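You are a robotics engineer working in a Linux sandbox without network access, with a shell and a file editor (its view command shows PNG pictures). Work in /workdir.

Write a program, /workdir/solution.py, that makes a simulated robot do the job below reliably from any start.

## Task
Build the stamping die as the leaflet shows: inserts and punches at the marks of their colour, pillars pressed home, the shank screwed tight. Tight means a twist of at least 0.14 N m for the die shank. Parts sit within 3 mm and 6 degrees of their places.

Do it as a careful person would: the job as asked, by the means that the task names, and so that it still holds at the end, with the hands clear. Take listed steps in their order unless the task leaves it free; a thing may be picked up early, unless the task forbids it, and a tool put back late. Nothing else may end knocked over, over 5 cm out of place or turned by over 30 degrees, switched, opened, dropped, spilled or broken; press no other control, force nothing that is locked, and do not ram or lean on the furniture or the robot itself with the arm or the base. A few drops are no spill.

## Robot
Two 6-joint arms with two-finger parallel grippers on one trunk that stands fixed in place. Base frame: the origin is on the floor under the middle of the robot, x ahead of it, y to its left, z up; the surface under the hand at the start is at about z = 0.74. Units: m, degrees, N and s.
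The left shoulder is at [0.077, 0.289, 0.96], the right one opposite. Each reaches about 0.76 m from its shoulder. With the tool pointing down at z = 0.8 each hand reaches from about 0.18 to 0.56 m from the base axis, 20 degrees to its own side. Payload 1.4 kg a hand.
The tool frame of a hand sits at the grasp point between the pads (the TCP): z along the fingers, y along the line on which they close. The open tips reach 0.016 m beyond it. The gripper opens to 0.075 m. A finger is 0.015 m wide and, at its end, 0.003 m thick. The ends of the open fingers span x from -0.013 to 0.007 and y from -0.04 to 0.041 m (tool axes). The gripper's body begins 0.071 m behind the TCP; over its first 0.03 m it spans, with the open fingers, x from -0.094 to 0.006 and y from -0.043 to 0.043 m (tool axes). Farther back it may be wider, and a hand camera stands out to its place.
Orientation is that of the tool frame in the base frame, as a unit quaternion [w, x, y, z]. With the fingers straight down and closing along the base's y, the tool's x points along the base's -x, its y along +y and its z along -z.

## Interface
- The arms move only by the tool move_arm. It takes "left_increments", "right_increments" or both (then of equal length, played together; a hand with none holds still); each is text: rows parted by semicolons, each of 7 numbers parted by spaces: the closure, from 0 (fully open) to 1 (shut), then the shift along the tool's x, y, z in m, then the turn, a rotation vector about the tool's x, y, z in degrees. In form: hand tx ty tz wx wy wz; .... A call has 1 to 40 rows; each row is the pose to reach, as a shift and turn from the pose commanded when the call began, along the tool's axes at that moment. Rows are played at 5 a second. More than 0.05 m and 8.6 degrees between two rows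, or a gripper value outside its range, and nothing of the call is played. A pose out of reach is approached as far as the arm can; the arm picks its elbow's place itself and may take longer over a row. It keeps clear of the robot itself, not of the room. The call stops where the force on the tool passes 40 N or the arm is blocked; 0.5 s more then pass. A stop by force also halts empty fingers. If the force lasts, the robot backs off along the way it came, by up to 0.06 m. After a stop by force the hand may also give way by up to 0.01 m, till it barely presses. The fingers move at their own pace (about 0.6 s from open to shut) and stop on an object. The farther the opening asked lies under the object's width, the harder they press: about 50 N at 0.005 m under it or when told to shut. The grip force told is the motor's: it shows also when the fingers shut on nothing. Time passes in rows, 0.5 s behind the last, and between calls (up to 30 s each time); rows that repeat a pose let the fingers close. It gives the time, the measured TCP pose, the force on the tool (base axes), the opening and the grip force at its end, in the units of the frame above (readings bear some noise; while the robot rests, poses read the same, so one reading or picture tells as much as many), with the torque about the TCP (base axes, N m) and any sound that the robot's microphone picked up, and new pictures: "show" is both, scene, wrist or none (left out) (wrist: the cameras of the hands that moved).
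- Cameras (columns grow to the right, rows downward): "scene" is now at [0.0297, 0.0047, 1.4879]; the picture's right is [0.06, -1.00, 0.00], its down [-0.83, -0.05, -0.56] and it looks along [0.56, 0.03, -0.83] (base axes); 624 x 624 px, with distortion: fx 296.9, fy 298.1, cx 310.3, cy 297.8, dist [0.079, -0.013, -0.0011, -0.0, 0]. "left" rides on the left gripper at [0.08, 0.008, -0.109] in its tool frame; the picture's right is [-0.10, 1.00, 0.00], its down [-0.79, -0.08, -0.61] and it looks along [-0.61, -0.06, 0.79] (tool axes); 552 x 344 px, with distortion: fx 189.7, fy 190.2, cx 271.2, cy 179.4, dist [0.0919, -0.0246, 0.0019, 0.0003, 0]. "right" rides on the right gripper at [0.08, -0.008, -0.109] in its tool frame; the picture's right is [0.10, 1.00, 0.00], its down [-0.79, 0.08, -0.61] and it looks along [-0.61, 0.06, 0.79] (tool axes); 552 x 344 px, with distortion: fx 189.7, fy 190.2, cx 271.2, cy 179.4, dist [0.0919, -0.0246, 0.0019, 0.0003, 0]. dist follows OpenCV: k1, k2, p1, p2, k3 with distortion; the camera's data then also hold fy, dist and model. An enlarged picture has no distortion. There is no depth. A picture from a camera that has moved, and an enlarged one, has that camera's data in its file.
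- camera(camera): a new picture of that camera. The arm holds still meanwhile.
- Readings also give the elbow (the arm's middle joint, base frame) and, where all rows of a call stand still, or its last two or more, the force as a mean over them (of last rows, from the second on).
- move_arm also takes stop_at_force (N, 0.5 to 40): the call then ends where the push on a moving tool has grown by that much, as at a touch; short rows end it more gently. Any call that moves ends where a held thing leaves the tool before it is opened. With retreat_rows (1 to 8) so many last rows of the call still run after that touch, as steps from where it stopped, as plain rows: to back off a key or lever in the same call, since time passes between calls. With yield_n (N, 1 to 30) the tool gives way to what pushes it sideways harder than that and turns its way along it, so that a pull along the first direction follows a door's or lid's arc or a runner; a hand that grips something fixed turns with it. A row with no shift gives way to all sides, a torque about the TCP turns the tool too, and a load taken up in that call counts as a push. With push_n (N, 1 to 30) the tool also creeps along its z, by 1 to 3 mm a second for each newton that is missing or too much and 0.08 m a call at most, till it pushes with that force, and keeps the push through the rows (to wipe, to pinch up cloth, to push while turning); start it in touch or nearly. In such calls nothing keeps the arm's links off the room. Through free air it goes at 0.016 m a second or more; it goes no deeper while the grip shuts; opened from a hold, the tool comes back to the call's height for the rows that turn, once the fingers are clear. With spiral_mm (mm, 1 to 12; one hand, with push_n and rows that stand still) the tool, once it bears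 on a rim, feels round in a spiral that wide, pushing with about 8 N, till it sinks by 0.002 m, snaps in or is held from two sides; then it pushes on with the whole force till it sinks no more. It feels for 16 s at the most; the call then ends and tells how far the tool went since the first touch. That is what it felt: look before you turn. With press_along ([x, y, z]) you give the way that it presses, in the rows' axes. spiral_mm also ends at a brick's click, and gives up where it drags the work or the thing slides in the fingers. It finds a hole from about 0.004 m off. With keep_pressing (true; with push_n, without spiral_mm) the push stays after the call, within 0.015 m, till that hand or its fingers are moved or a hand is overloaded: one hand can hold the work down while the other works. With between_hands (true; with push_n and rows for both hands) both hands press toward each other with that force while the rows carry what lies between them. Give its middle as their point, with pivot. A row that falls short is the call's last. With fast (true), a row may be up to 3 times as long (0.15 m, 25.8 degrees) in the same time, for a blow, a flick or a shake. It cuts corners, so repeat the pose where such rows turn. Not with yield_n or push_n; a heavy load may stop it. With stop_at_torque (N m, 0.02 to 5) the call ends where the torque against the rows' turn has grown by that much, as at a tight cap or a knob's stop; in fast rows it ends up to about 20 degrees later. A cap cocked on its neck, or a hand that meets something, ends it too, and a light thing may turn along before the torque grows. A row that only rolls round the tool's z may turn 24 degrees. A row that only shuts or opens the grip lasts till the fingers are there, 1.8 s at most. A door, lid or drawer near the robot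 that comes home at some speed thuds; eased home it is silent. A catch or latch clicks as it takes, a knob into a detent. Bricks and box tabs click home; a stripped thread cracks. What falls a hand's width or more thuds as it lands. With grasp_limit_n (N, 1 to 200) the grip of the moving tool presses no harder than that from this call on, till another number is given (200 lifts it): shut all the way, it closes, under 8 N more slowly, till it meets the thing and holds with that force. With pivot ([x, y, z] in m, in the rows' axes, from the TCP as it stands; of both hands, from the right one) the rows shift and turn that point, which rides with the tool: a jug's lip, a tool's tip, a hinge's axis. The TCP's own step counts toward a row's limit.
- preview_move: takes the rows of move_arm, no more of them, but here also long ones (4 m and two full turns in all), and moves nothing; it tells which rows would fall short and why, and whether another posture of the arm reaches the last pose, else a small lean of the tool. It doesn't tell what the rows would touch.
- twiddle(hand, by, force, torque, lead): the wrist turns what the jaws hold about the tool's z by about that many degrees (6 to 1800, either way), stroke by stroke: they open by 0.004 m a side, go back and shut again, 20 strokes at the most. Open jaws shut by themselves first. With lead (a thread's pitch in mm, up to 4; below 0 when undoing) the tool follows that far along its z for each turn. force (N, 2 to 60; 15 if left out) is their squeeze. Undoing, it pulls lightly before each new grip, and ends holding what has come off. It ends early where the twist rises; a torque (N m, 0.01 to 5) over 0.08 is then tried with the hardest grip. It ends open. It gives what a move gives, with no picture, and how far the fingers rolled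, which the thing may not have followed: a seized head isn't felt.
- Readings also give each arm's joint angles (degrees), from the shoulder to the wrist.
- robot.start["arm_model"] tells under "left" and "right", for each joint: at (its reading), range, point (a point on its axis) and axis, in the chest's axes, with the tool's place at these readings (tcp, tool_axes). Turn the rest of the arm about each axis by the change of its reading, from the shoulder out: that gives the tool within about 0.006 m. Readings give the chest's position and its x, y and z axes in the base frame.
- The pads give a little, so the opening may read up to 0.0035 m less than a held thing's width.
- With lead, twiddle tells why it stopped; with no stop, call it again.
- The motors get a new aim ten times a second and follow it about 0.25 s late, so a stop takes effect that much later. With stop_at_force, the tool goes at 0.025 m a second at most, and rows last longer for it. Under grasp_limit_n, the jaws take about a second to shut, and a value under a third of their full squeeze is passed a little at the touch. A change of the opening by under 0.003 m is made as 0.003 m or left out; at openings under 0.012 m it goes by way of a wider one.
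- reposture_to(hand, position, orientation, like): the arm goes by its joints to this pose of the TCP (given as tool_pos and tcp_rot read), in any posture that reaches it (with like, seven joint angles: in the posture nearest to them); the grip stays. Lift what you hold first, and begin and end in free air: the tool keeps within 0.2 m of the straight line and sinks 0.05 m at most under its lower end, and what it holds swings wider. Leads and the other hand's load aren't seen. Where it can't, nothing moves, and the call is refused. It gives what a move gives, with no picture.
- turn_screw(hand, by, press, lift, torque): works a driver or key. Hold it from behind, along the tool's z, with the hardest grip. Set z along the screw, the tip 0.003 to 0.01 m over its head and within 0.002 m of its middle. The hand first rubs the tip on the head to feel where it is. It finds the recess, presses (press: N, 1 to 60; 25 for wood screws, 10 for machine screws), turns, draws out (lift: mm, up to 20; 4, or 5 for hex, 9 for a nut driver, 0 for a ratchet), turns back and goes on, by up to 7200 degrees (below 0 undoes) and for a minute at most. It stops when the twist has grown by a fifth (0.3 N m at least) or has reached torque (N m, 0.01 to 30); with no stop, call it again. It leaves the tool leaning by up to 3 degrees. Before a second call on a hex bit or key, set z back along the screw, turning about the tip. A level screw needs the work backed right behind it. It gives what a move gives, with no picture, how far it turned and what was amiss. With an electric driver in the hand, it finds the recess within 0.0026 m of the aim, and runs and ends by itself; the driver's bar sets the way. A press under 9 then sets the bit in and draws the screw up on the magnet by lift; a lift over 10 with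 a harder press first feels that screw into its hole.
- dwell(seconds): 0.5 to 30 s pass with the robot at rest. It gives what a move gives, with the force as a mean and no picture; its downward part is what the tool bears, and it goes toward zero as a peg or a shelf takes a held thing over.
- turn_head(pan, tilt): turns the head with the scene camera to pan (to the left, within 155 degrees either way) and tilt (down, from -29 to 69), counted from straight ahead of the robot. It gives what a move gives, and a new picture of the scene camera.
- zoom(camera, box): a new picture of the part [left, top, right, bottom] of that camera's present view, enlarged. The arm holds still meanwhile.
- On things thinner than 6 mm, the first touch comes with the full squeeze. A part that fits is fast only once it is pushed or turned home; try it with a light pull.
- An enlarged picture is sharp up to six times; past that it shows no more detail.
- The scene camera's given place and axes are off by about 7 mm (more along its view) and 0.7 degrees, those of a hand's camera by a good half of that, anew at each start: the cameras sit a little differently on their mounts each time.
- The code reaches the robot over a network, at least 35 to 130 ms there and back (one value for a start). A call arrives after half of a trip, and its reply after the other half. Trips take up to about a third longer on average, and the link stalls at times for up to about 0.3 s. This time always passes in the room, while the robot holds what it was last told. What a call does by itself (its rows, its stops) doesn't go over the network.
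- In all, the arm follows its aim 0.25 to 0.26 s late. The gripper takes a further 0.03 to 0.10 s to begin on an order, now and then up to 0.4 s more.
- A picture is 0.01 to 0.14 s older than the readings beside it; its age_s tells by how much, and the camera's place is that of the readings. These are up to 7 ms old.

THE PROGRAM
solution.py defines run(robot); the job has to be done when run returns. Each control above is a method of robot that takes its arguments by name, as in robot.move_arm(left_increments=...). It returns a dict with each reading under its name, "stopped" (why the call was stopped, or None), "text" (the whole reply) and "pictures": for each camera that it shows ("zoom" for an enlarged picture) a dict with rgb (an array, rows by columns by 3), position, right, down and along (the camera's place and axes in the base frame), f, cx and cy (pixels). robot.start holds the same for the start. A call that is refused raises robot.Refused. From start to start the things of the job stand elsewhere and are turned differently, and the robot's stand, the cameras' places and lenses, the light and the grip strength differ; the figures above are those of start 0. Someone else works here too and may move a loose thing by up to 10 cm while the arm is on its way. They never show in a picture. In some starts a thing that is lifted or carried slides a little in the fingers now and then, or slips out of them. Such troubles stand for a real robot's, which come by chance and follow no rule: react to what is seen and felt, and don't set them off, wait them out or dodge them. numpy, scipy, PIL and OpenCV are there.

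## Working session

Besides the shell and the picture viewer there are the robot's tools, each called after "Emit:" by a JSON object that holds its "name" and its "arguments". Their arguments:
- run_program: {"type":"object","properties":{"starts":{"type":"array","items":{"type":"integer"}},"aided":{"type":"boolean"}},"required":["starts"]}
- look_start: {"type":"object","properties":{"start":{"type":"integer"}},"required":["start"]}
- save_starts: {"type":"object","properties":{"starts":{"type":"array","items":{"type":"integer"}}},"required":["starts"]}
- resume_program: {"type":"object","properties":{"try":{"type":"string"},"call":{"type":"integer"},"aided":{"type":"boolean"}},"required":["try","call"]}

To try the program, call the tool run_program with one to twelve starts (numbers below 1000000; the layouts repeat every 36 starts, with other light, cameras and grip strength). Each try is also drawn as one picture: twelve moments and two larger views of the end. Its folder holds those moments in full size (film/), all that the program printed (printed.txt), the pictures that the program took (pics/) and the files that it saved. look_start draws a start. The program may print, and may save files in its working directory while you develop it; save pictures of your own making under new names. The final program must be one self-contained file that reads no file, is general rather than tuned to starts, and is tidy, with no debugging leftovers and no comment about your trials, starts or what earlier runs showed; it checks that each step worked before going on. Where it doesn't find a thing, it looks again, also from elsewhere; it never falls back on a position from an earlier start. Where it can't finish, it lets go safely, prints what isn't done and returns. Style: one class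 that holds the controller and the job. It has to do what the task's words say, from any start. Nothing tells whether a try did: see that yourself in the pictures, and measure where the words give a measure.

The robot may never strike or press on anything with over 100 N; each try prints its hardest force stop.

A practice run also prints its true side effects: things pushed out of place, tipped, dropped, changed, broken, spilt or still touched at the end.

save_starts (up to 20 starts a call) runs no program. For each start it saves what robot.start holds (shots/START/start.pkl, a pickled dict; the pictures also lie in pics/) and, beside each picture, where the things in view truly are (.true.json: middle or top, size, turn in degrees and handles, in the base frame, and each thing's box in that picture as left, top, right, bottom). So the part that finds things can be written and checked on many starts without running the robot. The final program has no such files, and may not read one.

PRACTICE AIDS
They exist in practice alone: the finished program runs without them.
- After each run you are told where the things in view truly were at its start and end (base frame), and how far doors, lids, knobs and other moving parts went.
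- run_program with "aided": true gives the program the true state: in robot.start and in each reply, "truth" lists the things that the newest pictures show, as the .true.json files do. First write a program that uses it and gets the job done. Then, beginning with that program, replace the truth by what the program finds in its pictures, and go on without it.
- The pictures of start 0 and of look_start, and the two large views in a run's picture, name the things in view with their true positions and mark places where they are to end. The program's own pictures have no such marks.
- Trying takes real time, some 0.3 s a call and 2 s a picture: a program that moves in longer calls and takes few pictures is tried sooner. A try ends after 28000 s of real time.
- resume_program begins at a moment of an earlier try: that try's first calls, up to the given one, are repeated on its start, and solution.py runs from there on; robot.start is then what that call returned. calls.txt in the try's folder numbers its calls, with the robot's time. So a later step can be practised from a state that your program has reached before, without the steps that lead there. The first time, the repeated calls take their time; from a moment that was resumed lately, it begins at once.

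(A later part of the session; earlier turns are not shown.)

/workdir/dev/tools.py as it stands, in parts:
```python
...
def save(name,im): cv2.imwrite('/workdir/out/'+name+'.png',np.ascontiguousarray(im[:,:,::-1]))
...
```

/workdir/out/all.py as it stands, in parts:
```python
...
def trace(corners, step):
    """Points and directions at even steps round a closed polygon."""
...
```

Emit:
{"name": "run_program", "arguments": {"starts": [2,4,9,17,36,37,39,41]}}

```text
start 2: the program ran to its end; ended at 864 s after 420 calls; force stops 0; side effects: none; picture: runs/044_start2/film.png
truly, at the start (base frame, m): die shoe middle [0.394, -0.091, 0.752], turned -152.0 degrees; strip guide middle [0.367, 0.328, 0.754], turned 21.0 degrees; die spring middle [0.212, -0.097, 0.756], turned 116.0 degrees; bronze bush middle [0.534, -0.489, 0.751], turned -148.0 degrees; strip guide middle [0.517, 0.379, 0.754], turned 35.0 degrees; die spring middle [0.186, -0.377, 0.756], turned 72.0 degrees; bronze bush middle [0.361, -0.235, 0.751], turned -85.0 degrees; pilot insert middle [0.29, -0.342, 0.752], turned 110.0 degrees; pilot punch middle [0.44, -0.382, 0.778], turned -90.0 degrees; slot insert middle [0.174, -0.193, 0.752], turned -74.0 degrees; slot punch middle [0.44, -0.299, 0.779], turned -90.0 degrees; form insert middle [0.291, -0.29, 0.752], turned -144.0 degrees; form punch middle [0.44, -0.424, 0.778], turned -90.0 degrees; parting insert middle [0.236, -0.314, 0.752], turned 97.0 degrees; parting punch middle [0.44, -0.34, 0.778], turned -90.0 degrees; stripper plate middle [0.214, 0.161, 0.745], turned 72.0 degrees
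truly, at the end (base frame, m): die shoe middle [0.353, -0.042, 0.752], turned -153.0 degrees; strip guide middle [0.343, -0.022, 0.762], turned 27.0 degrees; die spring middle [0.412, -0.011, 0.802], turned -59.0 degrees; bronze bush middle [0.534, -0.489, 0.751], turned -148.0 degrees; strip guide middle [0.364, -0.061, 0.762], turned 27.0 degrees; die spring middle [0.186, -0.377, 0.756], turned 72.0 degrees; bronze bush middle [0.361, -0.235, 0.751], turned -85.0 degrees; pilot insert middle [0.388, -0.024, 0.76], turned -152.0 degrees; pilot punch middle [0.44, -0.382, 0.778], turned -90.0 degrees; slot insert middle [0.364, -0.035, 0.76], turned -153.0 degrees; slot punch middle [0.44, -0.299, 0.779], turned -90.0 degrees; form insert middle [0.341, -0.047, 0.76], turned -153.0 degrees; form punch middle [0.44, -0.424, 0.778], turned -90.0 degrees; parting insert middle [0.318, -0.059, 0.76], turned -152.0 degrees; parting punch middle [0.44, -0.34, 0.778], turned -90.0 degrees; stripper plate middle [0.353, -0.042, 0.781], turned -153.0 degrees
Trouble: the stripper cannot be reached.
Trouble: the spring is not where it was.
Trouble: the spring is not where it was.
Trouble: the spring is not where it was.
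Trouble: the spring is not where it was.
Trouble: the spring is not where it was.
Trouble: the spring is not where it was.
Trouble: the spring is not where it was.
Trouble: the spring is not where it was.
Not done: spring, bush, bush, holder, red punch, yellow punch, blue punch, grey punch, top plate, shank, tightening the shank
[420 t864 f587] real 480 cpu 92

start 4: the program ran to its end; ended at 1217 s after 627 calls; force stops 0; side effects: none; picture: runs/044_start4/film.png
truly, at the start (base frame, m): die shoe middle [0.367, 0.081, 0.752], turned 172.0 degrees; strip guide middle [0.365, 0.432, 0.754], turned 163.0 degrees; die spring middle [0.392, -0.234, 0.756], turned 60.0 degrees; bronze bush middle [0.408, -0.408, 0.751], turned 53.0 degrees; strip guide middle [0.574, 0.165, 0.754], turned 115.0 degrees; die spring middle [0.426, -0.048, 0.756], turned -4.0 degrees; bronze bush middle [0.227, -0.113, 0.751], turned 85.0 degrees; pilot insert middle [0.267, -0.264, 0.752], turned 112.0 degrees; pilot punch middle [0.49, -0.232, 0.778], turned -90.0 degrees; slot insert middle [0.273, -0.01, 0.752], turned 160.0 degrees; slot punch middle [0.49, -0.149, 0.779], turned -90.0 degrees; form insert middle [0.43, -0.144, 0.752], turned 30.0 degrees; form punch middle [0.49, -0.274, 0.778], turned -90.0 degrees; parting insert middle [0.295, -0.135, 0.752], turned -55.0 degrees; parting punch middle [0.49, -0.19, 0.778], turned -90.0 degrees; stripper plate middle [0.226, 0.285, 0.745], turned -99.0 degrees
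truly, at the end (base frame, m): die shoe middle [0.307, 0.039, 0.752], turned 172.0 degrees; strip guide middle [0.304, 0.017, 0.762], turned 172.0 degrees; die spring middle [0.241, 0.048, 0.802], turned 113.0 degrees; bronze bush middle [0.242, 0.047, 0.829], turned 135.0 degrees; strip guide middle [0.31, 0.061, 0.762], turned 172.0 degrees; die spring middle [0.372, 0.03, 0.802], turned 16.0 degrees; bronze bush middle [0.373, 0.029, 0.829], turned 21.0 degrees; pilot insert middle [0.346, 0.033, 0.76], turned 172.0 degrees; pilot punch middle [0.346, 0.033, 0.81], turned 172.0 degrees; slot insert middle [0.321, 0.037, 0.76], turned 172.0 degrees; slot punch middle [0.32, 0.037, 0.81], turned 172.0 degrees; form insert middle [0.294, 0.041, 0.76], turned 172.0 degrees; form punch middle [0.294, 0.04, 0.81], turned 172.0 degrees; parting insert middle [0.269, 0.044, 0.76], turned -8.0 degrees; parting punch middle [0.268, 0.044, 0.81], turned 172.0 degrees; stripper plate middle [0.308, 0.039, 0.781], turned 172.0 degrees
Trouble: stopped in row 8 (left hand): the held thing left the tool; the commanded pose is now the measured one.
Trouble: the shank is not where it was.
Trouble: the shank is not where it was.
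Trouble: the shank is not where it was.
Trouble: the shank cannot be reached.
Trouble: the shank cannot be reached.
Trouble: the shank cannot be reached.
Trouble: the shank cannot be reached.
Trouble: the shank cannot be reached.
Not done: shank, tightening the shank
[627 t1203 f465] real 641 cpu 79

start 9: the program ran to its end; ended at 1552 s after 824 calls; force stops 0; side effects: none; picture: runs/044_start9/film.png
truly, at the start (base frame, m): die shoe middle [0.467, 0.092, 0.752], turned -25.0 degrees; strip guide middle [0.528, 0.246, 0.754], turned 155.0 degrees; die spring middle [0.558, -0.068, 0.756], turned -116.0 degrees; bronze bush middle [0.655, -0.161, 0.751], turned -22.0 degrees; strip guide middle [0.221, 0.194, 0.754], turned 121.0 degrees; die spring middle [0.28, -0.109, 0.756], turned -15.0 degrees; bronze bush middle [0.386, -0.076, 0.751], turned 126.0 degrees; pilot insert middle [0.41, -0.244, 0.752], turned 45.0 degrees; pilot punch middle [0.49, -0.232, 0.778], turned -90.0 degrees; slot insert middle [0.323, 0.031, 0.752], turned 160.0 degrees; slot punch middle [0.49, -0.149, 0.779], turned -90.0 degrees; form insert middle [0.233, -0.151, 0.752], turned -117.0 degrees; form punch middle [0.49, -0.274, 0.778], turned -90.0 degrees; parting insert middle [0.402, -0.186, 0.752], turned 120.0 degrees; parting punch middle [0.49, -0.19, 0.778], turned -90.0 degrees; stripper plate middle [0.235, 0.359, 0.745], turned -83.0 degrees
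truly, at the end (base frame, m): die shoe middle [0.327, 0.021, 0.752], turned -25.0 degrees; strip guide middle [0.336, 0.041, 0.762], turned 155.0 degrees; strip guide middle [0.317, 0.001, 0.762], turned -25.0 degrees; die spring middle [0.266, 0.048, 0.802], turned -14.0 degrees; bronze bush middle [0.267, 0.049, 0.829], turned 0.0 degrees; pilot insert middle [0.292, 0.037, 0.76], turned -25.0 degrees; pilot punch middle [0.291, 0.038, 0.81], turned 155.0 degrees; slot insert middle [0.315, 0.026, 0.76], turned -25.0 degrees; slot punch middle [0.315, 0.027, 0.81], turned 155.0 degrees; form insert middle [0.339, 0.015, 0.76], turned 155.0 degrees; form punch middle [0.338, 0.015, 0.81], turned -25.0 degrees; parting insert middle [0.362, 0.004, 0.76], turned 155.0 degrees; parting punch middle [0.363, 0.005, 0.81], turned 155.0 degrees; stripper plate middle [0.327, 0.021, 0.781], turned -25.0 degrees; punch plate middle [0.327, 0.021, 0.827], turned -25.0 degrees; top plate middle [0.327, 0.02, 0.851], turned -25.0 degrees
Trouble: the bush is not where it was.
Trouble: stopped in row 7 (right hand): the held thing left the tool; the commanded pose is now the measured one.
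Trouble: stopped in row 5 (left hand): the held thing left the tool; the commanded pose is now the measured one.
Trouble: stopped in row 6 (left hand): the held thing left the tool; the commanded pose is now the measured one.
The die is built.
[824 t1552 f706] real 952 cpu 92

start 17: the program ran to its end; ended at 1009 s after 545 calls; force stops 0; side effects: none; picture: runs/044_start17/film.png
truly, at the start (base frame, m): die shoe middle [0.515, 0.146, 0.752], turned 15.0 degrees; strip guide middle [0.495, 0.312, 0.754], turned -129.0 degrees; die spring middle [0.365, -0.25, 0.756], turned -107.0 degrees; bronze bush middle [0.723, -0.072, 0.751], turned -72.0 degrees; strip guide middle [0.377, 0.146, 0.754], turned 83.0 degrees; die spring middle [0.276, -0.124, 0.756], turned 117.0 degrees; bronze bush middle [0.712, 0.049, 0.751], turned -124.0 degrees; pilot insert middle [0.404, -0.074, 0.752], turned 107.0 degrees; pilot punch middle [0.54, -0.132, 0.778], turned -90.0 degrees; slot insert middle [0.306, 0.019, 0.752], turned -28.0 degrees; slot punch middle [0.54, -0.049, 0.779], turned -90.0 degrees; form insert middle [0.448, -0.178, 0.752], turned -77.0 degrees; form punch middle [0.54, -0.174, 0.778], turned -90.0 degrees; parting insert middle [0.389, 0.021, 0.752], turned 29.0 degrees; parting punch middle [0.54, -0.09, 0.778], turned -90.0 degrees; stripper plate middle [0.376, 0.397, 0.745], turned -112.0 degrees
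truly, at the end (base frame, m): die shoe middle [0.352, 0.057, 0.752], turned 15.0 degrees; strip guide middle [0.346, 0.078, 0.762], turned -165.0 degrees; die spring middle [0.415, 0.075, 0.802], turned -61.0 degrees; bronze bush middle [0.415, 0.074, 0.829], turned -18.0 degrees; strip guide middle [0.357, 0.035, 0.762], turned -165.0 degrees; die spring middle [0.287, 0.039, 0.802], turned 133.0 degrees; bronze bush middle [0.288, 0.039, 0.829], turned -175.0 degrees; pilot insert middle [0.314, 0.047, 0.76], turned 15.0 degrees; pilot punch middle [0.54, -0.132, 0.778], turned -90.0 degrees; slot insert middle [0.34, 0.054, 0.76], turned 15.0 degrees; slot punch middle [0.54, -0.049, 0.779], turned -90.0 degrees; form insert middle [0.364, 0.06, 0.76], turned -165.0 degrees; form punch middle [0.54, -0.174, 0.778], turned -90.0 degrees; parting insert middle [0.39, 0.067, 0.76], turned 15.0 degrees; parting punch middle [0.54, -0.09, 0.778], turned -90.0 degrees; stripper plate middle [0.352, 0.057, 0.781], turned -165.0 degrees
Trouble: stopped in row 3 (right hand): the held thing left the tool; the commanded pose is now the measured one.
Trouble: stopped in row 5 (left hand): the arm was blocked (hand on something outside); the commanded pose is now the measured one.
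Trouble: stopped in row 17 (left hand): the arm was blocked (hand on something outside); the commanded pose is now the measured one.
Trouble: stopped in row 14 (left hand): the arm was blocked (hand on something outside); the commanded pose is now the measured one.
Trouble: stopped in row 14 (left hand): the arm was blocked (hand on something outside); the commanded pose is now the measured one.
Trouble: stopped in row 5 (left hand): the arm was blocked (hand on something outside); the commanded pose is now the measured one.
Trouble: stopped in row 5 (left hand): the arm was blocked (hand on something outside); the commanded pose is now the measured one.
Trouble: stopped in row 14 (left hand): the arm was blocked (hand on something outside); the commanded pose is now the measured one.
Trouble: stopped in row 5 (left hand): the arm was blocked (hand on something outside); the commanded pose is now the measured one.
Not done: holder, red punch, yellow punch, blue punch, grey punch, top plate, shank, tightening the shank
[545 t1008 f405] real 529 cpu 78

start 36: the program ran to its end; ended at 1314 s after 741 calls; force stops 0; side effects: none; picture: runs/044_start36/film.png
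truly, at the start (base frame, m): die shoe middle [0.366, 0.093, 0.752], turned -148.0 degrees; strip guide middle [0.702, 0.436, 0.754], turned 39.0 degrees; die spring middle [0.634, -0.172, 0.756], turned -119.0 degrees; bronze bush middle [0.427, -0.047, 0.751], turned 161.0 degrees; strip guide middle [0.591, 0.126, 0.754], turned 46.0 degrees; die spring middle [0.408, -0.101, 0.756], turned 20.0 degrees; bronze bush middle [0.653, -0.251, 0.751], turned -141.0 degrees; pilot insert middle [0.343, -0.253, 0.752], turned 129.0 degrees; pilot punch middle [0.54, -0.282, 0.778], turned -90.0 degrees; slot insert middle [0.582, -0.015, 0.752], turned 54.0 degrees; slot punch middle [0.54, -0.199, 0.779], turned -90.0 degrees; form insert middle [0.407, -0.179, 0.752], turned 7.0 degrees; form punch middle [0.54, -0.324, 0.778], turned -90.0 degrees; parting insert middle [0.352, -0.135, 0.752], turned -119.0 degrees; parting punch middle [0.54, -0.24, 0.778], turned -90.0 degrees; stripper plate middle [0.302, 0.34, 0.745], turned -85.0 degrees
truly, at the end (base frame, m): die shoe middle [0.342, 0.015, 0.752], turned -147.0 degrees; strip guide middle [0.355, -0.004, 0.762], turned 32.0 degrees; bronze bush middle [0.398, 0.05, 0.829], turned -174.0 degrees; strip guide middle [0.331, 0.034, 0.762], turned -148.0 degrees; die spring middle [0.398, 0.05, 0.802], turned 32.0 degrees; bronze bush middle [0.287, -0.021, 0.829], turned -14.0 degrees; pilot insert middle [0.375, 0.036, 0.76], turned -148.0 degrees; pilot punch middle [0.375, 0.035, 0.81], turned -148.0 degrees; slot insert middle [0.353, 0.022, 0.76], turned 33.0 degrees; form insert middle [0.331, 0.008, 0.76], turned 33.0 degrees; form punch middle [0.331, 0.008, 0.81], turned 33.0 degrees; parting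 insert middle [0.309, -0.006, 0.76], turned -148.0 degrees; parting punch middle [0.309, -0.006, 0.81], turned -147.0 degrees; stripper plate middle [0.342, 0.014, 0.781], turned -147.0 degrees; punch plate middle [0.342, 0.014, 0.827], turned -148.0 degrees; top plate middle [0.342, 0.015, 0.851], turned 32.0 degrees
<string>:4: RuntimeWarning: invalid value encountered in arccos
The die is built.
[741 t1314 f424] real 852 cpu 66

start 37: the program ran to its end; ended at 709 s after 357 calls; force stops 0; side effects: none; picture: runs/044_start37/film.png
truly, at the start (base frame, m): die shoe middle [0.322, 0.267, 0.752], turned -132.0 degrees; die spring middle [0.409, -0.076, 0.756], turned 137.0 degrees; bronze bush middle [0.42, -0.208, 0.751], turned 131.0 degrees; strip guide middle [0.485, 0.233, 0.754], turned 100.0 degrees; die spring middle [0.562, -0.047, 0.756], turned -124.0 degrees; bronze bush middle [0.31, -0.103, 0.751], turned -151.0 degrees; pilot insert middle [0.276, 0.006, 0.752], turned 126.0 degrees; pilot punch middle [0.49, -0.132, 0.778], turned -90.0 degrees; slot insert middle [0.303, 0.081, 0.752], turned -50.0 degrees; slot punch middle [0.49, -0.049, 0.779], turned -90.0 degrees; form insert middle [0.562, -0.13, 0.752], turned -32.0 degrees; form punch middle [0.49, -0.174, 0.778], turned -90.0 degrees; parting insert middle [0.411, 0.04, 0.752], turned 51.0 degrees; parting punch middle [0.49, -0.09, 0.778], turned -90.0 degrees; stripper plate middle [0.249, 0.51, 0.745], turned -75.0 degrees; punch plate middle [0.378, 0.516, 0.745], turned -66.0 degrees
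truly, at the end (base frame, m): die shoe middle [0.301, 0.054, 0.752], turned -132.0 degrees; strip guide middle [0.317, 0.038, 0.762], turned 48.0 degrees; die spring middle [0.409, -0.076, 0.756], turned 137.0 degrees; bronze bush middle [0.42, -0.208, 0.751], turned 131.0 degrees; strip guide middle [0.285, 0.069, 0.762], turned 48.0 degrees; die spring middle [0.562, -0.047, 0.756], turned -124.0 degrees; bronze bush middle [0.31, -0.103, 0.751], turned -151.0 degrees; pilot insert middle [0.327, 0.083, 0.76], turned -132.0 degrees; pilot punch middle [0.49, -0.132, 0.778], turned -90.0 degrees; slot insert middle [0.31, 0.064, 0.76], turned -132.0 degrees; slot punch middle [0.49, -0.049, 0.779], turned -90.0 degrees; form insert middle [0.292, 0.044, 0.76], turned 48.0 degrees; form punch middle [0.49, -0.174, 0.778], turned -90.0 degrees; parting insert middle [0.274, 0.025, 0.76], turned 48.0 degrees; parting punch middle [0.49, -0.09, 0.778], turned -90.0 degrees; stripper plate middle [0.249, 0.51, 0.745], turned -75.0 degrees
Trouble: the guide stands 16 mm above its seat.
Trouble: the fingers missed the guide.
Trouble: the fingers missed the guide.
Trouble: the fingers missed the guide.
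Trouble: the fingers missed the guide.
Trouble: the fingers missed the guide.
Trouble: the fingers missed the guide.
Trouble: the fingers missed the guide.
Not done: guide, pillar, pillar, stripper, spring, spring, bush, bush, holder, red punch, yellow punch, blue punch, grey punch, top plate, shank, tightening the shank
[357 t709 f349] real 371 cpu 57

start 39: the program ran to its end; ended at 1358 s after 769 calls; force stops 0; side effects: none; picture: runs/044_start39/film.png
truly, at the start (base frame, m): die shoe middle [0.454, -0.01, 0.752], turned -83.0 degrees; strip guide middle [0.446, 0.175, 0.754], turned 155.0 degrees; die spring middle [0.626, -0.225, 0.756], turned 119.0 degrees; bronze bush middle [0.622, -0.336, 0.751], turned 124.0 degrees; strip guide middle [0.582, 0.358, 0.754], turned 50.0 degrees; die spring middle [0.277, -0.053, 0.756], turned 137.0 degrees; bronze bush middle [0.236, -0.373, 0.751], turned -6.0 degrees; pilot insert middle [0.268, -0.186, 0.752], turned 170.0 degrees; pilot punch middle [0.49, -0.332, 0.778], turned -90.0 degrees; slot insert middle [0.385, -0.161, 0.752], turned -89.0 degrees; slot punch middle [0.49, -0.249, 0.779], turned -90.0 degrees; form insert middle [0.287, -0.31, 0.752], turned 125.0 degrees; form punch middle [0.49, -0.374, 0.778], turned -90.0 degrees; parting insert middle [0.423, -0.223, 0.752], turned 49.0 degrees; parting punch middle [0.49, -0.29, 0.778], turned -90.0 degrees; stripper plate middle [0.296, 0.107, 0.745], turned -64.0 degrees
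truly, at the end (base frame, m): die shoe middle [0.365, 0.003, 0.752], turned -83.0 degrees; strip guide middle [0.343, 0.0, 0.762], turned 97.0 degrees; die spring middle [0.373, -0.062, 0.802], turned 150.0 degrees; bronze bush middle [0.373, -0.063, 0.829], turned -149.0 degrees; strip guide middle [0.386, 0.006, 0.762], turned -83.0 degrees; die spring middle [0.357, 0.068, 0.802], turned 150.0 degrees; pilot insert middle [0.359, 0.041, 0.76], turned -82.0 degrees; pilot punch middle [0.359, 0.041, 0.81], turned 97.0 degrees; slot insert middle [0.363, 0.016, 0.76], turned -83.0 degrees; slot punch middle [0.363, 0.015, 0.81], turned -83.0 degrees; form insert middle [0.366, -0.011, 0.76], turned -83.0 degrees; form punch middle [0.366, -0.01, 0.81], turned 97.0 degrees; parting insert middle [0.369, -0.036, 0.76], turned -83.0 degrees; parting punch middle [0.37, -0.036, 0.81], turned -83.0 degrees; stripper plate middle [0.365, 0.003, 0.781], turned -83.0 degrees; punch plate middle [0.364, 0.003, 0.827], turned 97.0 degrees
Trouble: there is no free way to a pose.
Trouble: there is no free way to a pose.
Trouble: stopped in row 1 (left hand): the held thing left the tool; the commanded pose is now the measured one.
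Trouble: the fingers do not get down to the bush.
Trouble: stopped in row 9 (left hand): the held thing left the tool; the commanded pose is now the measured one.
The die is built.
[769 t1358 f486] real 913 cpu 74

start 41: the program ran to its end; ended at 1248 s after 705 calls; force stops 0; side effects: none; picture: runs/044_start41/film.png
truly, at the start (base frame, m): die shoe middle [0.284, 0.072, 0.752], turned 92.0 degrees; strip guide middle [0.527, 0.334, 0.754], turned -126.0 degrees; die spring middle [0.391, -0.103, 0.756], turned -97.0 degrees; bronze bush middle [0.458, -0.074, 0.751], turned 30.0 degrees; strip guide middle [0.538, 0.483, 0.754], turned 20.0 degrees; die spring middle [0.534, -0.482, 0.756], turned -9.0 degrees; bronze bush middle [0.257, -0.387, 0.751], turned 125.0 degrees; pilot insert middle [0.305, -0.273, 0.752], turned -78.0 degrees; pilot punch middle [0.49, -0.332, 0.778], turned -90.0 degrees; slot insert middle [0.303, -0.078, 0.752], turned 166.0 degrees; slot punch middle [0.49, -0.249, 0.779], turned -90.0 degrees; form insert middle [0.567, -0.332, 0.752], turned -148.0 degrees; form punch middle [0.49, -0.374, 0.778], turned -90.0 degrees; parting insert middle [0.354, -0.241, 0.752], turned 121.0 degrees; parting punch middle [0.49, -0.29, 0.778], turned -90.0 degrees; stripper plate middle [0.286, 0.322, 0.745], turned 96.0 degrees
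truly, at the end (base frame, m): die shoe middle [0.3, 0.041, 0.752], turned 92.0 degrees; strip guide middle [0.322, 0.042, 0.762], turned 92.0 degrees; die spring middle [0.302, -0.025, 0.802], turned -80.0 degrees; bronze bush middle [0.303, -0.025, 0.829], turned 83.0 degrees; strip guide middle [0.278, 0.04, 0.762], turned -88.0 degrees; die spring middle [0.297, 0.106, 0.802], turned 66.0 degrees; pilot insert middle [0.302, 0.002, 0.76], turned 92.0 degrees; pilot punch middle [0.301, 0.001, 0.81], turned 93.0 degrees; slot insert middle [0.301, 0.027, 0.76], turned -88.0 degrees; slot punch middle [0.3, 0.028, 0.81], turned -88.0 degrees; form insert middle [0.3, 0.054, 0.76], turned -88.0 degrees; form punch middle [0.299, 0.054, 0.81], turned 92.0 degrees; parting insert middle [0.298, 0.08, 0.76], turned -88.0 degrees; parting punch middle [0.298, 0.08, 0.81], turned 92.0 degrees; stripper plate middle [0.3, 0.04, 0.781], turned -88.0 degrees; punch plate middle [0.3, 0.041, 0.827], turned -88.0 degrees
The die is built.
[705 t1248 f402] real 839 cpu 60
```

```bash
cd /workdir; dev/sm 044 170 14
```

```text
== 044_start17 Not done: holder, red punch, yellow punch, blue punch, grey punch, top plate, shank, tightening the shank [545 t1008 f405] real 529 cpu 78 
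[125 t283 f237] enter red insert right [ 1.7 -0. 0. ]
[130 t287 f237] TEXT move_arm stopped in row 3 (right hand): the held thing left the tool; the commanded pose is now the measured one
[130 t288 f237] !! play stopped in row 3 (right hand): the held thing left the tool; the commanded pose is now the measured one
[252 t475 f306] inspect guide [-0. -0.2 -0.1 0.1 -0. -0. ] s0.46 [-1.2 -0.2 -6.2 -0.1 0.3 -0.1] s0.45 [-1.3 1. 1.1 2.1 1.2 0.1] s0.40
[453 t825 f384] twist_for holder None
[459 t845 f384] TEXT move_arm stops so far: 1 | stopped in row 5 (left hand): the arm was blocked (hand on something outside); the commanded pose is now the measured one
[459 t847 f384] !! play stopped in row 5 (left hand): the arm was blocked (hand on something outside); the commanded pose is now the measured one
[460 t847 f384] TEXT reposture_to stops so far: 1
[461 t848 f384] TEXT move_arm stops so far: 1
[462 t849 f384] TEXT move_arm stops so far: 1
[463 t850 f384] TEXT move_arm stops so far: 1
[464 t851 f384] TEXT move_arm stops so far: 1
[467 t856 f387] twist_for holder None
[468 t856 f387] TEXT move_arm stops so far: 1
== 044_start2 Not done: spring, bush, bush, holder, red punch, yellow punch, blue punch, grey punch, top plate, shank, tightening the shank [420 t864 f587] real 480
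[8 t20 f69] overlook ['spring', 'yellow insert'] ['pillar', 'pillar', 'red punch', 'yellow punch', 'blue punch', 'grey punch', 'shank']
[42 t125 f212] overlook ['spring', 'yellow insert'] ['pillar', 'pillar', 'red punch', 'yellow punch', 'blue punch', 'grey punch', 'shank']
[86 t207 f254] twist_for yellow insert -15
[202 t396 f311] enter guide left [-1.7 0. -0. ]
[230 t446 f322] inspect pillar [ 0. 0.2 0.6 -0.2 -0. -0. ] s0.58 [ 0.4 0.2 -5.7 0.2 0.3 -0. ] s0.55 [ 0.2 0.4 0.1 -0. -0.1 0. ] s0.35
[249 t476 f329] twist_for stripper None
[263 t520 f336] drag stripper [212. 158.]
[263 t520 f336] twist_for stripper None
[263 t520 f336] !! set_aside the stripper cannot be reached
[268 t524 f343] twist_for stripper None
[280 t557 f350] drag stripper [220. 158.]
[348 t704 f376] !! find_closely the spring is not where it was
[353 t710 f397] review ['spring'] [] [ 2.1 -0.3 -0.7 -0.1 -0. 0.1] s0.85 21
[358 t725 f406] !! find_closely the spring is not where it was
== 044_start36 The die is built. [741 t1314 f424] real 852 cpu 66 
[234 t463 f283] press guide False '' 4.0 [-0.1 -1.4 11.3]
[347 t654 f322] enter spring right [-1.6 0. 0.4]
[433 t784 f360] take fmt ValueError('cannot convert float NaN to integer')
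== 044_start37 Not done: guide, pillar, pillar, stripper, spring, spring, bush, bush, holder, red punch, yellow punch, blue punch, grey punch, top plate, shank, tigh
[157 t332 f245] enter blue insert right [ 1.5 -0. -0.7]
[244 t473 f286] !! inspect the guide stands 16 mm above its seat
[258 t503 f295] !! grasp the fingers missed the guide
[274 t535 f304] !! grasp the fingers missed the guide
[290 t568 f313] !! grasp the fingers missed the guide
[306 t600 f322] !! grasp the fingers missed the guide
[322 t633 f331] !! grasp the fingers missed the guide
[338 t666 f340] !! grasp the fingers missed the guide
[352 t696 f349] !! grasp the fingers missed the guide
== 044_start39 The die is built. [769 t1358 f486] real 913 cpu 74 
[152 t309 f229] enter blue insert right [3.4 0. 0. ]
[159 t316 f231] !! travel there is no free way to a pose
[166 t331 f242] !! travel there is no free way to a pose
[220 t418 f291] enter grey insert right [ 3.1 -0. -1.5]
[340 t618 f338] TEXT move_arm stopped in row 1 (left hand): the held thing left the tool; the commanded pose is now the measured one
[340 t619 f338] !! play stopped in row 1 (left hand): the held thing left the tool; the commanded pose is now the measured one
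[349 t633 f358] review ['stripper'] [] [ 1.8 0.4 1.4 -0.4 -0.1 0.2] s0.37 20
[434 t794 f398] !! grasp the fingers do not get down to the bush
[598 t1076 f461] TEXT move_arm stopped in row 9 (left hand): the held thing left the tool; the commanded pose is now the measured one
[598 t1078 f461] !! play stopped in row 9 (left hand): the held thing left the tool; the commanded pose is now the measured one
== 044_start4 Not done: shank, tightening the shank [627 t1203 f465] real 641 cpu 79 
[236 t484 f281] enter guide left [-1.7 0. -0.1]
[294 t591 f300] TEXT move_arm stopped in row 8 (left hand): the held thing left the tool; the commanded pose is now the measured one
[294 t594 f300] !! play stopped in row 8 (left hand): the held thing left the tool; the commanded pose is now the measured one
[586 t1137 f412] !! find_closely the shank is not where it was
[597 t1163 f414] !! find_closely the shank is not where it was
[608 t1189 f416] !! find_closely the shank is not where it was
[615 t1203 f425] twist_for lying shank None
[615 t1203 f425] !! set_aside the shank cannot be reached
[618 t1203 f435] twist_for lying shank None
[618 t1203 f435] !! set_aside the shank cannot be reached
[621 t1203 f445] twist_for lying shank None
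[621 t1203 f445] !! set_aside the shank cannot be reached
[624 t1203 f455] twist_for lying shank None
[624 t1203 f455] !! set_aside the shank cannot be reached
== 044_start41 The die is built. [705 t1248 f402] real 839 cpu 60 
[117 t264 f231] enter yellow insert right [ 1.5 0. -0.7]
[150 t309 f240] enter blue insert right [-0. -1.3 -0. ]
[178 t350 f251] enter grey insert right [1.7 0. 0. ]
[231 t434 f273] enter guide left [ 1.6 0. -0.5]
[409 t732 f341] enter bush right [ 0. -1.3 -0. ]
== 044_start9 The die is built. [824 t1552 f706] real 952 cpu 92 
[44 t136 f189] !! find_closely the bush is not where it was
[97 t263 f286] review ['yellow insert'] [] [-1.2 0.5 -0.6 -0.1 0.8 -0.1] s0.77 39
[108 t290 f295] TEXT move_arm stopped in row 7 (right hand): the held thing left the tool; the commanded pose is now the measured one
[108 t291 f295] !! play stopped in row 7 (right hand): the held thing left the tool; the commanded pose is now the measured one
[117 t304 f349] review ['yellow insert'] [('red insert on its side', array([ 435., -273.]))] [-0.7 -0.2 1.1 -0.1 -0. 0.1] s0.78 54
[257 t568 f454] TEXT move_arm stopped in row 5 (left hand): the held thing left the tool; the commanded pose is now the measured one
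[257 t569 f454] !! play stopped in row 5 (left hand): the held thing left the tool; the commanded pose is now the measured one
[266 t584 f486] review ['guide'] [] [-1.1 0.9 1.6 -0.2 0.1 -0.3] s0.68 32
[347 t741 f565] inspect guide [ 0.2 0.2 -0.9 -0. 0.1 0.1] s0.56 [ 1. -0.1 -7.2 0.6 -1.7 -0.6] s0.55 [ 2.8 0. -15.2 0.6 -1.9 -0.1] s0.60
[525 t1045 f641] TEXT move_arm stopped in row 6 (left hand): the held thing left the tool; the commanded pose is now the measured one
[525 t1046 f641] !! play stopped in row 6 (left hand): the held thing left the tool; the commanded pose is now the measured one
[651 t1260 f684] enter grey punch right [-1.7 -0. 0.3]
```

```bash
cd /workdir; cat dev/vf.py; dev/tg 044_start2 "" 220 | sed -n '/^\[3[4-6][0-9] /p' | head -20;  dev/tg 044_start37 "" 220 | sed -n '/^\[2[3-6][0-9] /p' | head
```

```text
"""vf.py RUN [fit numbers]: list or draw logged fits"""
from harness import *
def load(run): return pickle.load(open(glob.glob(f'/workdir/runs/{run}*')[0]+'/log.pkl','rb'))
def getview(L,f):
    d=L['views'][f['view']]; return make_view(cv2.imdecode(d['jpg'],1)[:,:,::-1].copy(),f['pose'],d['focal'],d['centre'],camera=d['camera'],own=[],no=0)
def name(sh):
    for k,s in SHAPES.items():
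        if len(s.solids)==len(sh.solids) and len(s.edges)==len(sh.edges) and all(a.corners.shape==b.corners.shape and np.allclose(a.corners,b.corners) for a,b in zip(s.solids,sh.solids)) and len(s.spots)==len(sh.spots) and all(np.array_equal(a,b) for a,b in zip(s.spots,sh.spots)): return k
    return '?'
if __name__=='__main__':
    L=load(sys.argv[1]); a=sys.argv[2:]
    if a and a[0]=='l':
        for i,f in list(enumerate(L['fits']))[int(a[1]):int(a[2])]:
            v=L['views'][f['view']]; print(i,'call',v['call'],v['camera'],f['by'],name(f['bodies'][0][0]),len(f['bodies']),round(f['support'],2),vector_of(inv(f['pivot'])@f['move']@f['pivot']))
    else:
        ims=[]; k=2 if len(a)<=4 else 1
        for t in a:
            f=L['fits'][int(t.rstrip('r'))]; v=getview(L,f); B=[(s,f['move']@p) for s,p in f['bodies']]
            im=cv2.resize(v.rgb,None,fx=k,fy=k,interpolation=cv2.INTER_CUBIC) if t.endswith('r') else draw(v,B,f['others'],k=k)
            if v.camera=='scene': im=crop(im,v,B,k,60)
            ims.append(label(im,f"{t} {f['support']:.2f}"))
        sheet(ims,2 if k==2 else 3,scale=.75 if k==2 else 1)
[340 t688 f373] press spring True '' 2.0 [-1.8 -1.1 -1.8]
[345 t694 f375] inspect spring [-0.2 0.1 0.3 -0. -0. -0. ] s0.87
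[345 t694 f375] == STEP fit_part 9 True fail 0
[348 t704 f376] !! find_closely the spring is not where it was
[353 t710 f397] review ['spring'] [] [ 2.1 -0.3 -0.7 -0.1 -0. 0.1] s0.85 21
[355 t717 f405] hunt spring loose [ 181. -380. 740.]
[358 t725 f406] !! find_closely the spring is not where it was
[363 t732 f427] review ['spring'] [] [-0.1 0.1 -0.5 -0.1 -0.1 -0. ] s0.85 21
[365 t738 f435] hunt spring loose [ 181. -379. 740.]
[368 t746 f436] !! find_closely the spring is not where it was
[233 t461 f282] see_grip [ 0.2 0.2 0.3 0.1 -0.3 -0.5] s0.59 [ 0.4 -0. 0.9 0.1 0.1 -0.3] s0.55 [ 0. -0.2 -0.8 0.1 0.2 -0.2] s0.50
[237 t466 f283] enter guide left [ 0. -0. 0.]
[239 t468 f283] press guide True '' 4.0 [-0.9 -2.4 -3.2]
[244 t473 f286] !! inspect the guide stands 16 mm above its seat
[251 t486 f294] review [] [] [ 0.5 0.8 -0.6 -0.1 0.2 0. ] s0.63 8
[254 t498 f295] find_closely guide [316.2 38.7 763.9] [0.62]
[258 t503 f295] !! grasp the fingers missed the guide
[266 t516 f303] review [] [] [-0.1 0.1 -0.5 -0.1 0.2 -0. ] s0.63 8
```

```bash
cd /workdir; python3 dev/vf.py 044_start2 375 375r 404 404r; cp out/m.png out/m1.png; python3 dev/vf.py 044_start37 l 283 287; python3 dev/vf.py 044_start37 284 286r 285 286 ; python3 -c "
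from PIL import Image
a=Image.open('out/m1.png');b=Image.open('out/m.png');print(a.size,b.size)
c=Image.new('RGB',(a.width,a.height+b.height));c.paste(a,(0,0));c.paste(b,(0,a.height));c.resize((c.width*2//3,c.height*2//3)).save('out/m.png')"
```

```text
283 call 244 left see_die shoe 6 0.6 [-0.72 -0.08  1.08  0.21  0.08  0.01]
284 call 244 left inspect guide 1 0.58 [-0.04 -0.62 -0.5   0.2   0.01 -0.14]
285 call 244 left inspect guide 1 0.73 [ 1.04 -0.46  6.53 -0.48 -1.59 -0.1 ]
286 call 251 scene review shoe 6 0.63 [ 0.53  0.78 -0.64 -0.12  0.18  0.01]
(1656, 1041) (1656, 1041)
```

View /workdir/out/m.png

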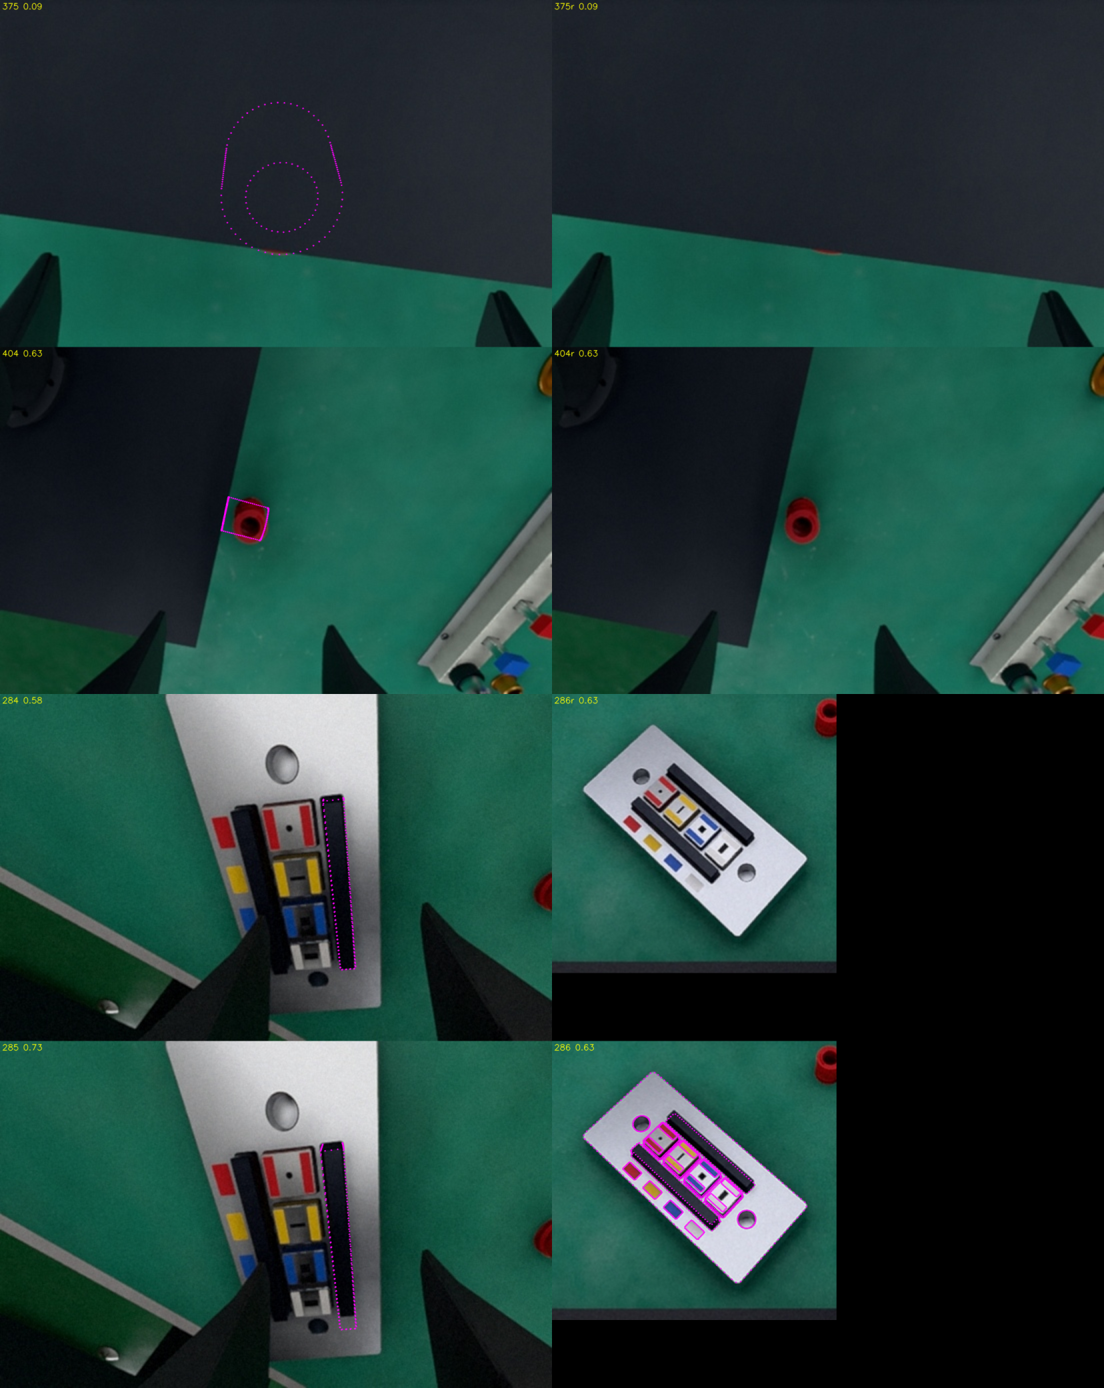

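```bash
cd /workdir; dev/tg 044_start4 "" 200 | sed -n '/^\[\(29[0-9]\|3[0-3][0-9]\|5[89][0-9]\|6[01][0-9]\) /p' | head -30; sed -E 's/np.float64//g; s/ +/ /g' runs/044_start17/trace.txt | sed -n '/^\[\(45[0-9]\|46[0-9]\|47[0-9]\) /p' | grep -v "stops so far: .$"| cut -c1-150; python3 dev/vf.py 044_start4 411 411r 413 424
```

```text
[451 t824 f382] glide [-0.5 0.9 0.8] 149.9
[453 t825 f383] see_die [ 0.3 -0.1 0.6 -0.3 0.5 -0. ] s0.68
[453 t825 f384] inspect bush [-0.4 -0. -0.4 0. -0.1 0. ] s0.76
[453 t825 f384] == STEP fit_part 12 True fail 0
[453 t825 f384] twist_for holder None
[456 t839 f384] travel [-0.2 -0.5 1.3] 
[457 t844 f384] travel [ 1.3 -1.4 -0.6] 
[458 t845 f384] glide [1.4 1.8 3.2] C 25.0
[459 t845 f384] TEXT move_arm stops so far: 1 | stopped in row 5 (left hand): the arm was blocked (hand on something outside); the commanded pose is n
[459 t847 f384] !! play stopped in row 5 (left hand): the arm was blocked (hand on something outside); the commanded pose is now the measured one
[460 t848 f384] regain left False
[461 t849 f384] lean [0. 0. 0.] [589.4 644.8 765.1] [-2.7, -2.1, 0.7]
[463 t851 f384] glide [-0.4 1.1 -1.4] C 44.1
[464 t856 f384] travel [-0.9 2.1 -0.4] 
[464 t856 f384] free_hands
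[467 t856 f387] review [] [] [-0.8 -1.1 2.2 0.1 0.2 -0.1] s0.78 3
[467 t856 f387] twist_for holder None
[468 t863 f387] travel [-1.3 -1. 1.8] 
[469 t865 f387] glide [1. 0.3 3.8] C 25.7
[470 t866 f387] lean [ -0. -0. -12.] [581.2 645. 758.5] [-0.6, 1.6, 12.6]
[471 t866 f387] TEXT move_arm stops so far: 2 | stopped in row 17 (left hand): the arm was blocked (hand on something outside); the commanded pose is 
[471 t871 f387] !! play stopped in row 17 (left hand): the arm was blocked (hand on something outside); the commanded pose is now the measured one
[472 t872 f387] regain left False
[473 t872 f387] lean [0. 0. 0.] [525.7 622.1 757.2] [1.0, 1.4, -0.7]
[475 t875 f387] glide [-0.5 1.1 1.4] C 38.2
[476 t880 f387] travel [-1.1 1. -1.2] 
[476 t880 f387] free_hands
[479 t880 f390] review [] [] [-1. 0.1 2.2 0.1 0.2 0. ] s0.78 3
[479 t880 f390] twist_for holder NoneTraceback (most recent call last):
  File "/workdir/dev/vf.py", line 18, in <module>
    f=L['fits'][int(t.rstrip('r'))]; v=getview(L,f); B=[(s,f['move']@p) for s,p in f['bodies']]
      ~~~~~~~~~^^^^^^^^^^^^^^^^^^^^
IndexError: list index out of range
```

View /workdir/out/m.png

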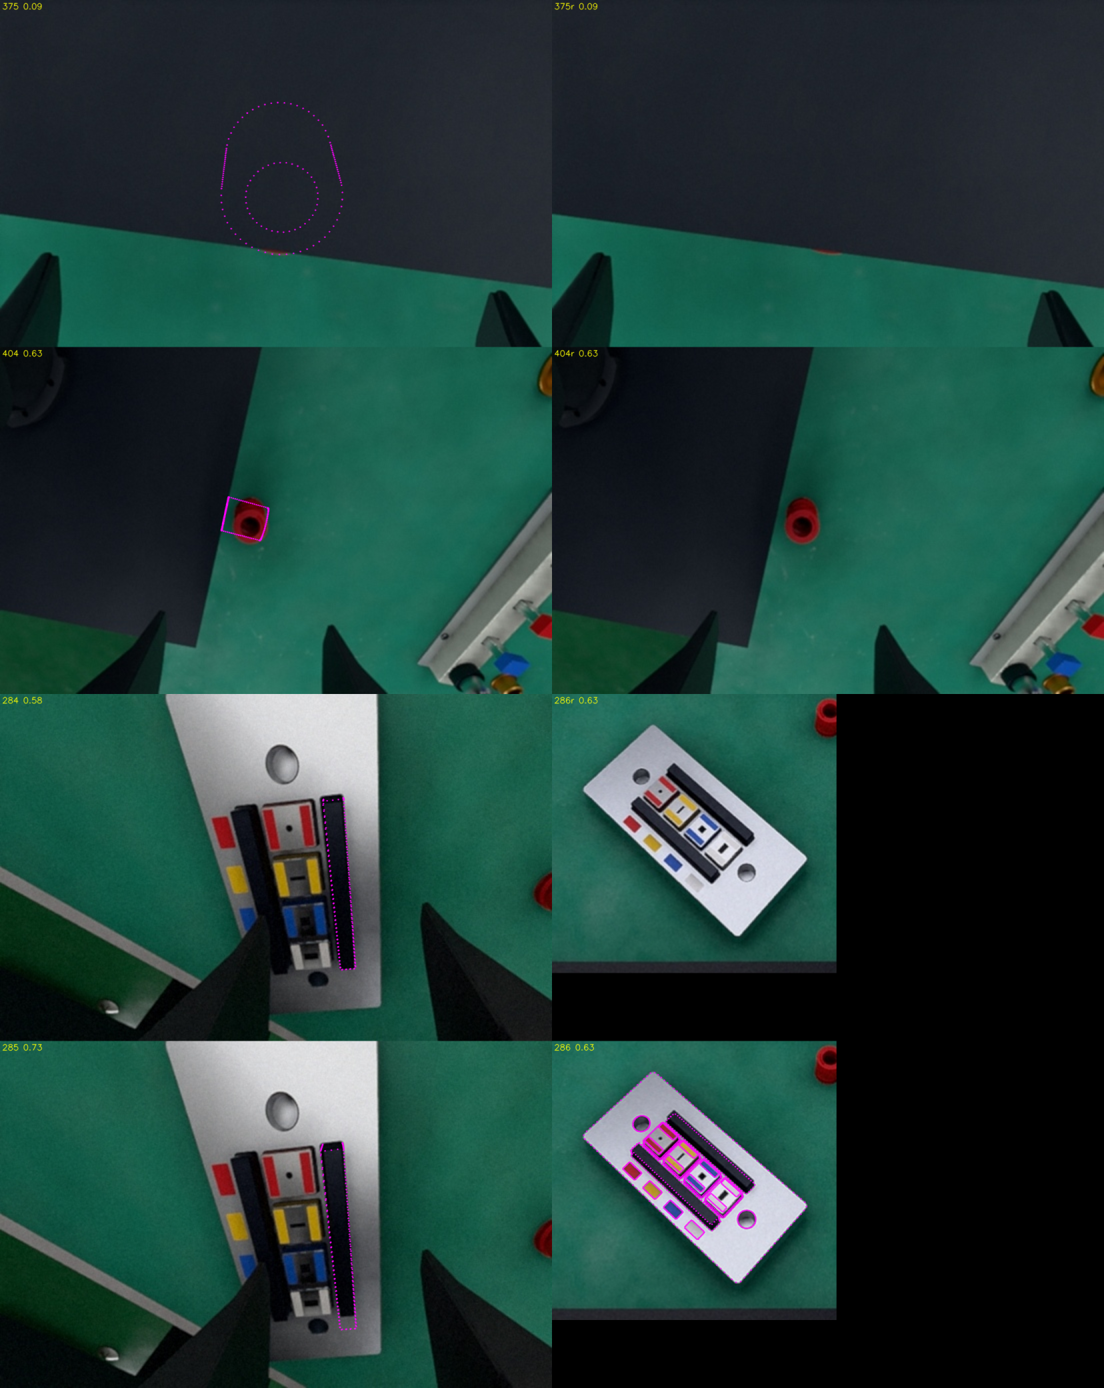

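```bash
cd /workdir; sed -i "s#glob.glob(f'/workdir/runs/{run}\*')\[0\]#sorted(glob.glob(f'/workdir/runs/{run}*'))[0]#" dev/vf.py
cat > dev/tg <<'E'
#!/bin/bash
# tg RUN a b [width] : condensed trace for calls a..b ; ALL=1 keeps moves
f=$(ls -d /workdir/runs/$1* | head -1)/trace.txt
P="glide|travel |lean|TEXT|see_die|free_hands| take | enter .*\[-?0\. +-?0\. +-?0\.\]"; [ -n "$ALL" ] && P="stops so far: [0-9]+$"
awk -F'[][ ]' -v a=${2:-0} -v b=${3:-99999} '$2>=a && $2<=b' $f | awk -v p="$P" '/!!/ || $0 !~ p' 2>/dev/null | sed -E 's/np.float64\(([0-9.]+)\)/\1/g; s/array//g; s/ +/ /g' | cut -c1-${4:-150}
E
sed -i 's/grep -v "heard: snap\$"/grep -v -E "heard: snap$|stops so far: [0-9]+$|!! play stopped|inspect .* s0.[5-9]. .*s0/; s/|inspect .\* s0.\[5-9\]. .\*s0 | cut/" | cut/' dev/sm; cat dev/sm | tail -1 | cut -c1-600
dev/tg 044_start4 290 312 200;  dev/tg 044_start4 580 616 200; python3 dev/vf.py 044_start4 411 411r 413 424
```

```text
for d in /workdir/runs/$1*; do echo "== $(basename $d) $(tail -2 $d/printed.txt | tr '\n' ' ' | cut -c1-150)"; sed 's/np.float64//g; s/  */ /g' $d/trace.txt | grep -E "!!|enter .*(None|[1-9]\.[0-9]?)|inspect .*\] s.*\] s|TEXT|overlook \['|review \['|seek \['|fmt|press [a-z ]* False|twist_for|drag|put_away" | grep -v -E "heard: snap$|stops so far: [0-9]+$|!! play stopped" | cut -c1-${2:-170} | head -${3:-30}; grep -A12 Traceback $d/printed.txt; done
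[292 t590 f300] grasp stripper w 55.9
[293 t591 f300] landing stripper [444. 420. 740.] [ 3. 59. 78. 56. -22. 60.]
[294 t594 f300] !! play stopped in row 8 (left hand): the held thing left the tool; the commanded pose is now the measured one
[295 t594 f300] regain left False
[302 t602 f308] review [] [] [ 0.1 -1.2 -1.9 0.1 0.1 0.2] s0.75 8
[305 t611 f311] find_closely stripper [229.5 301.2 739.2] [0.81, 0.81, 0.81]
[308 t616 f311] grasp stripper w 55.9
[311 t623 f314] see_grip [ 0.6 0.2 -1.1 -0. -0.3 -0.3] s0.77 [ 0.1 0.2 -6.9 -0. -0.4 -0.3] s0.76 [ -1.5 0.1 -10.1 0. -1.7 -0.3] s0.52
[580 t1114 f411] inspect top plate [ 0.4 0.2 -0.4 -0. -0.1 0.1] s0.80
[580 t1114 f411] == STEP fit_part 18 True fail 0
[586 t1137 f412] !! find_closely the shank is not where it was
[593 t1150 f413] review [] [] [-0.1 -0.6 -1.8 -0.2 0.2 -0. ] s0.78 1
[597 t1163 f414] !! find_closely the shank is not where it was
[604 t1176 f415] review [] [] [-0.6 -0.2 -1.7 -0.2 0.2 -0. ] s0.78 1
[608 t1189 f416] !! find_closely the shank is not where it was
[615 t1203 f425] review [] [('lying shank', ([ 473., -310.]))] [-0.7 -0.2 -1.8 -0.2 0.2 0. ] s0.78 9
[615 t1203 f425] twist_for lying shank None
[615 t1203 f425] !! set_aside the shank cannot be reached
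```

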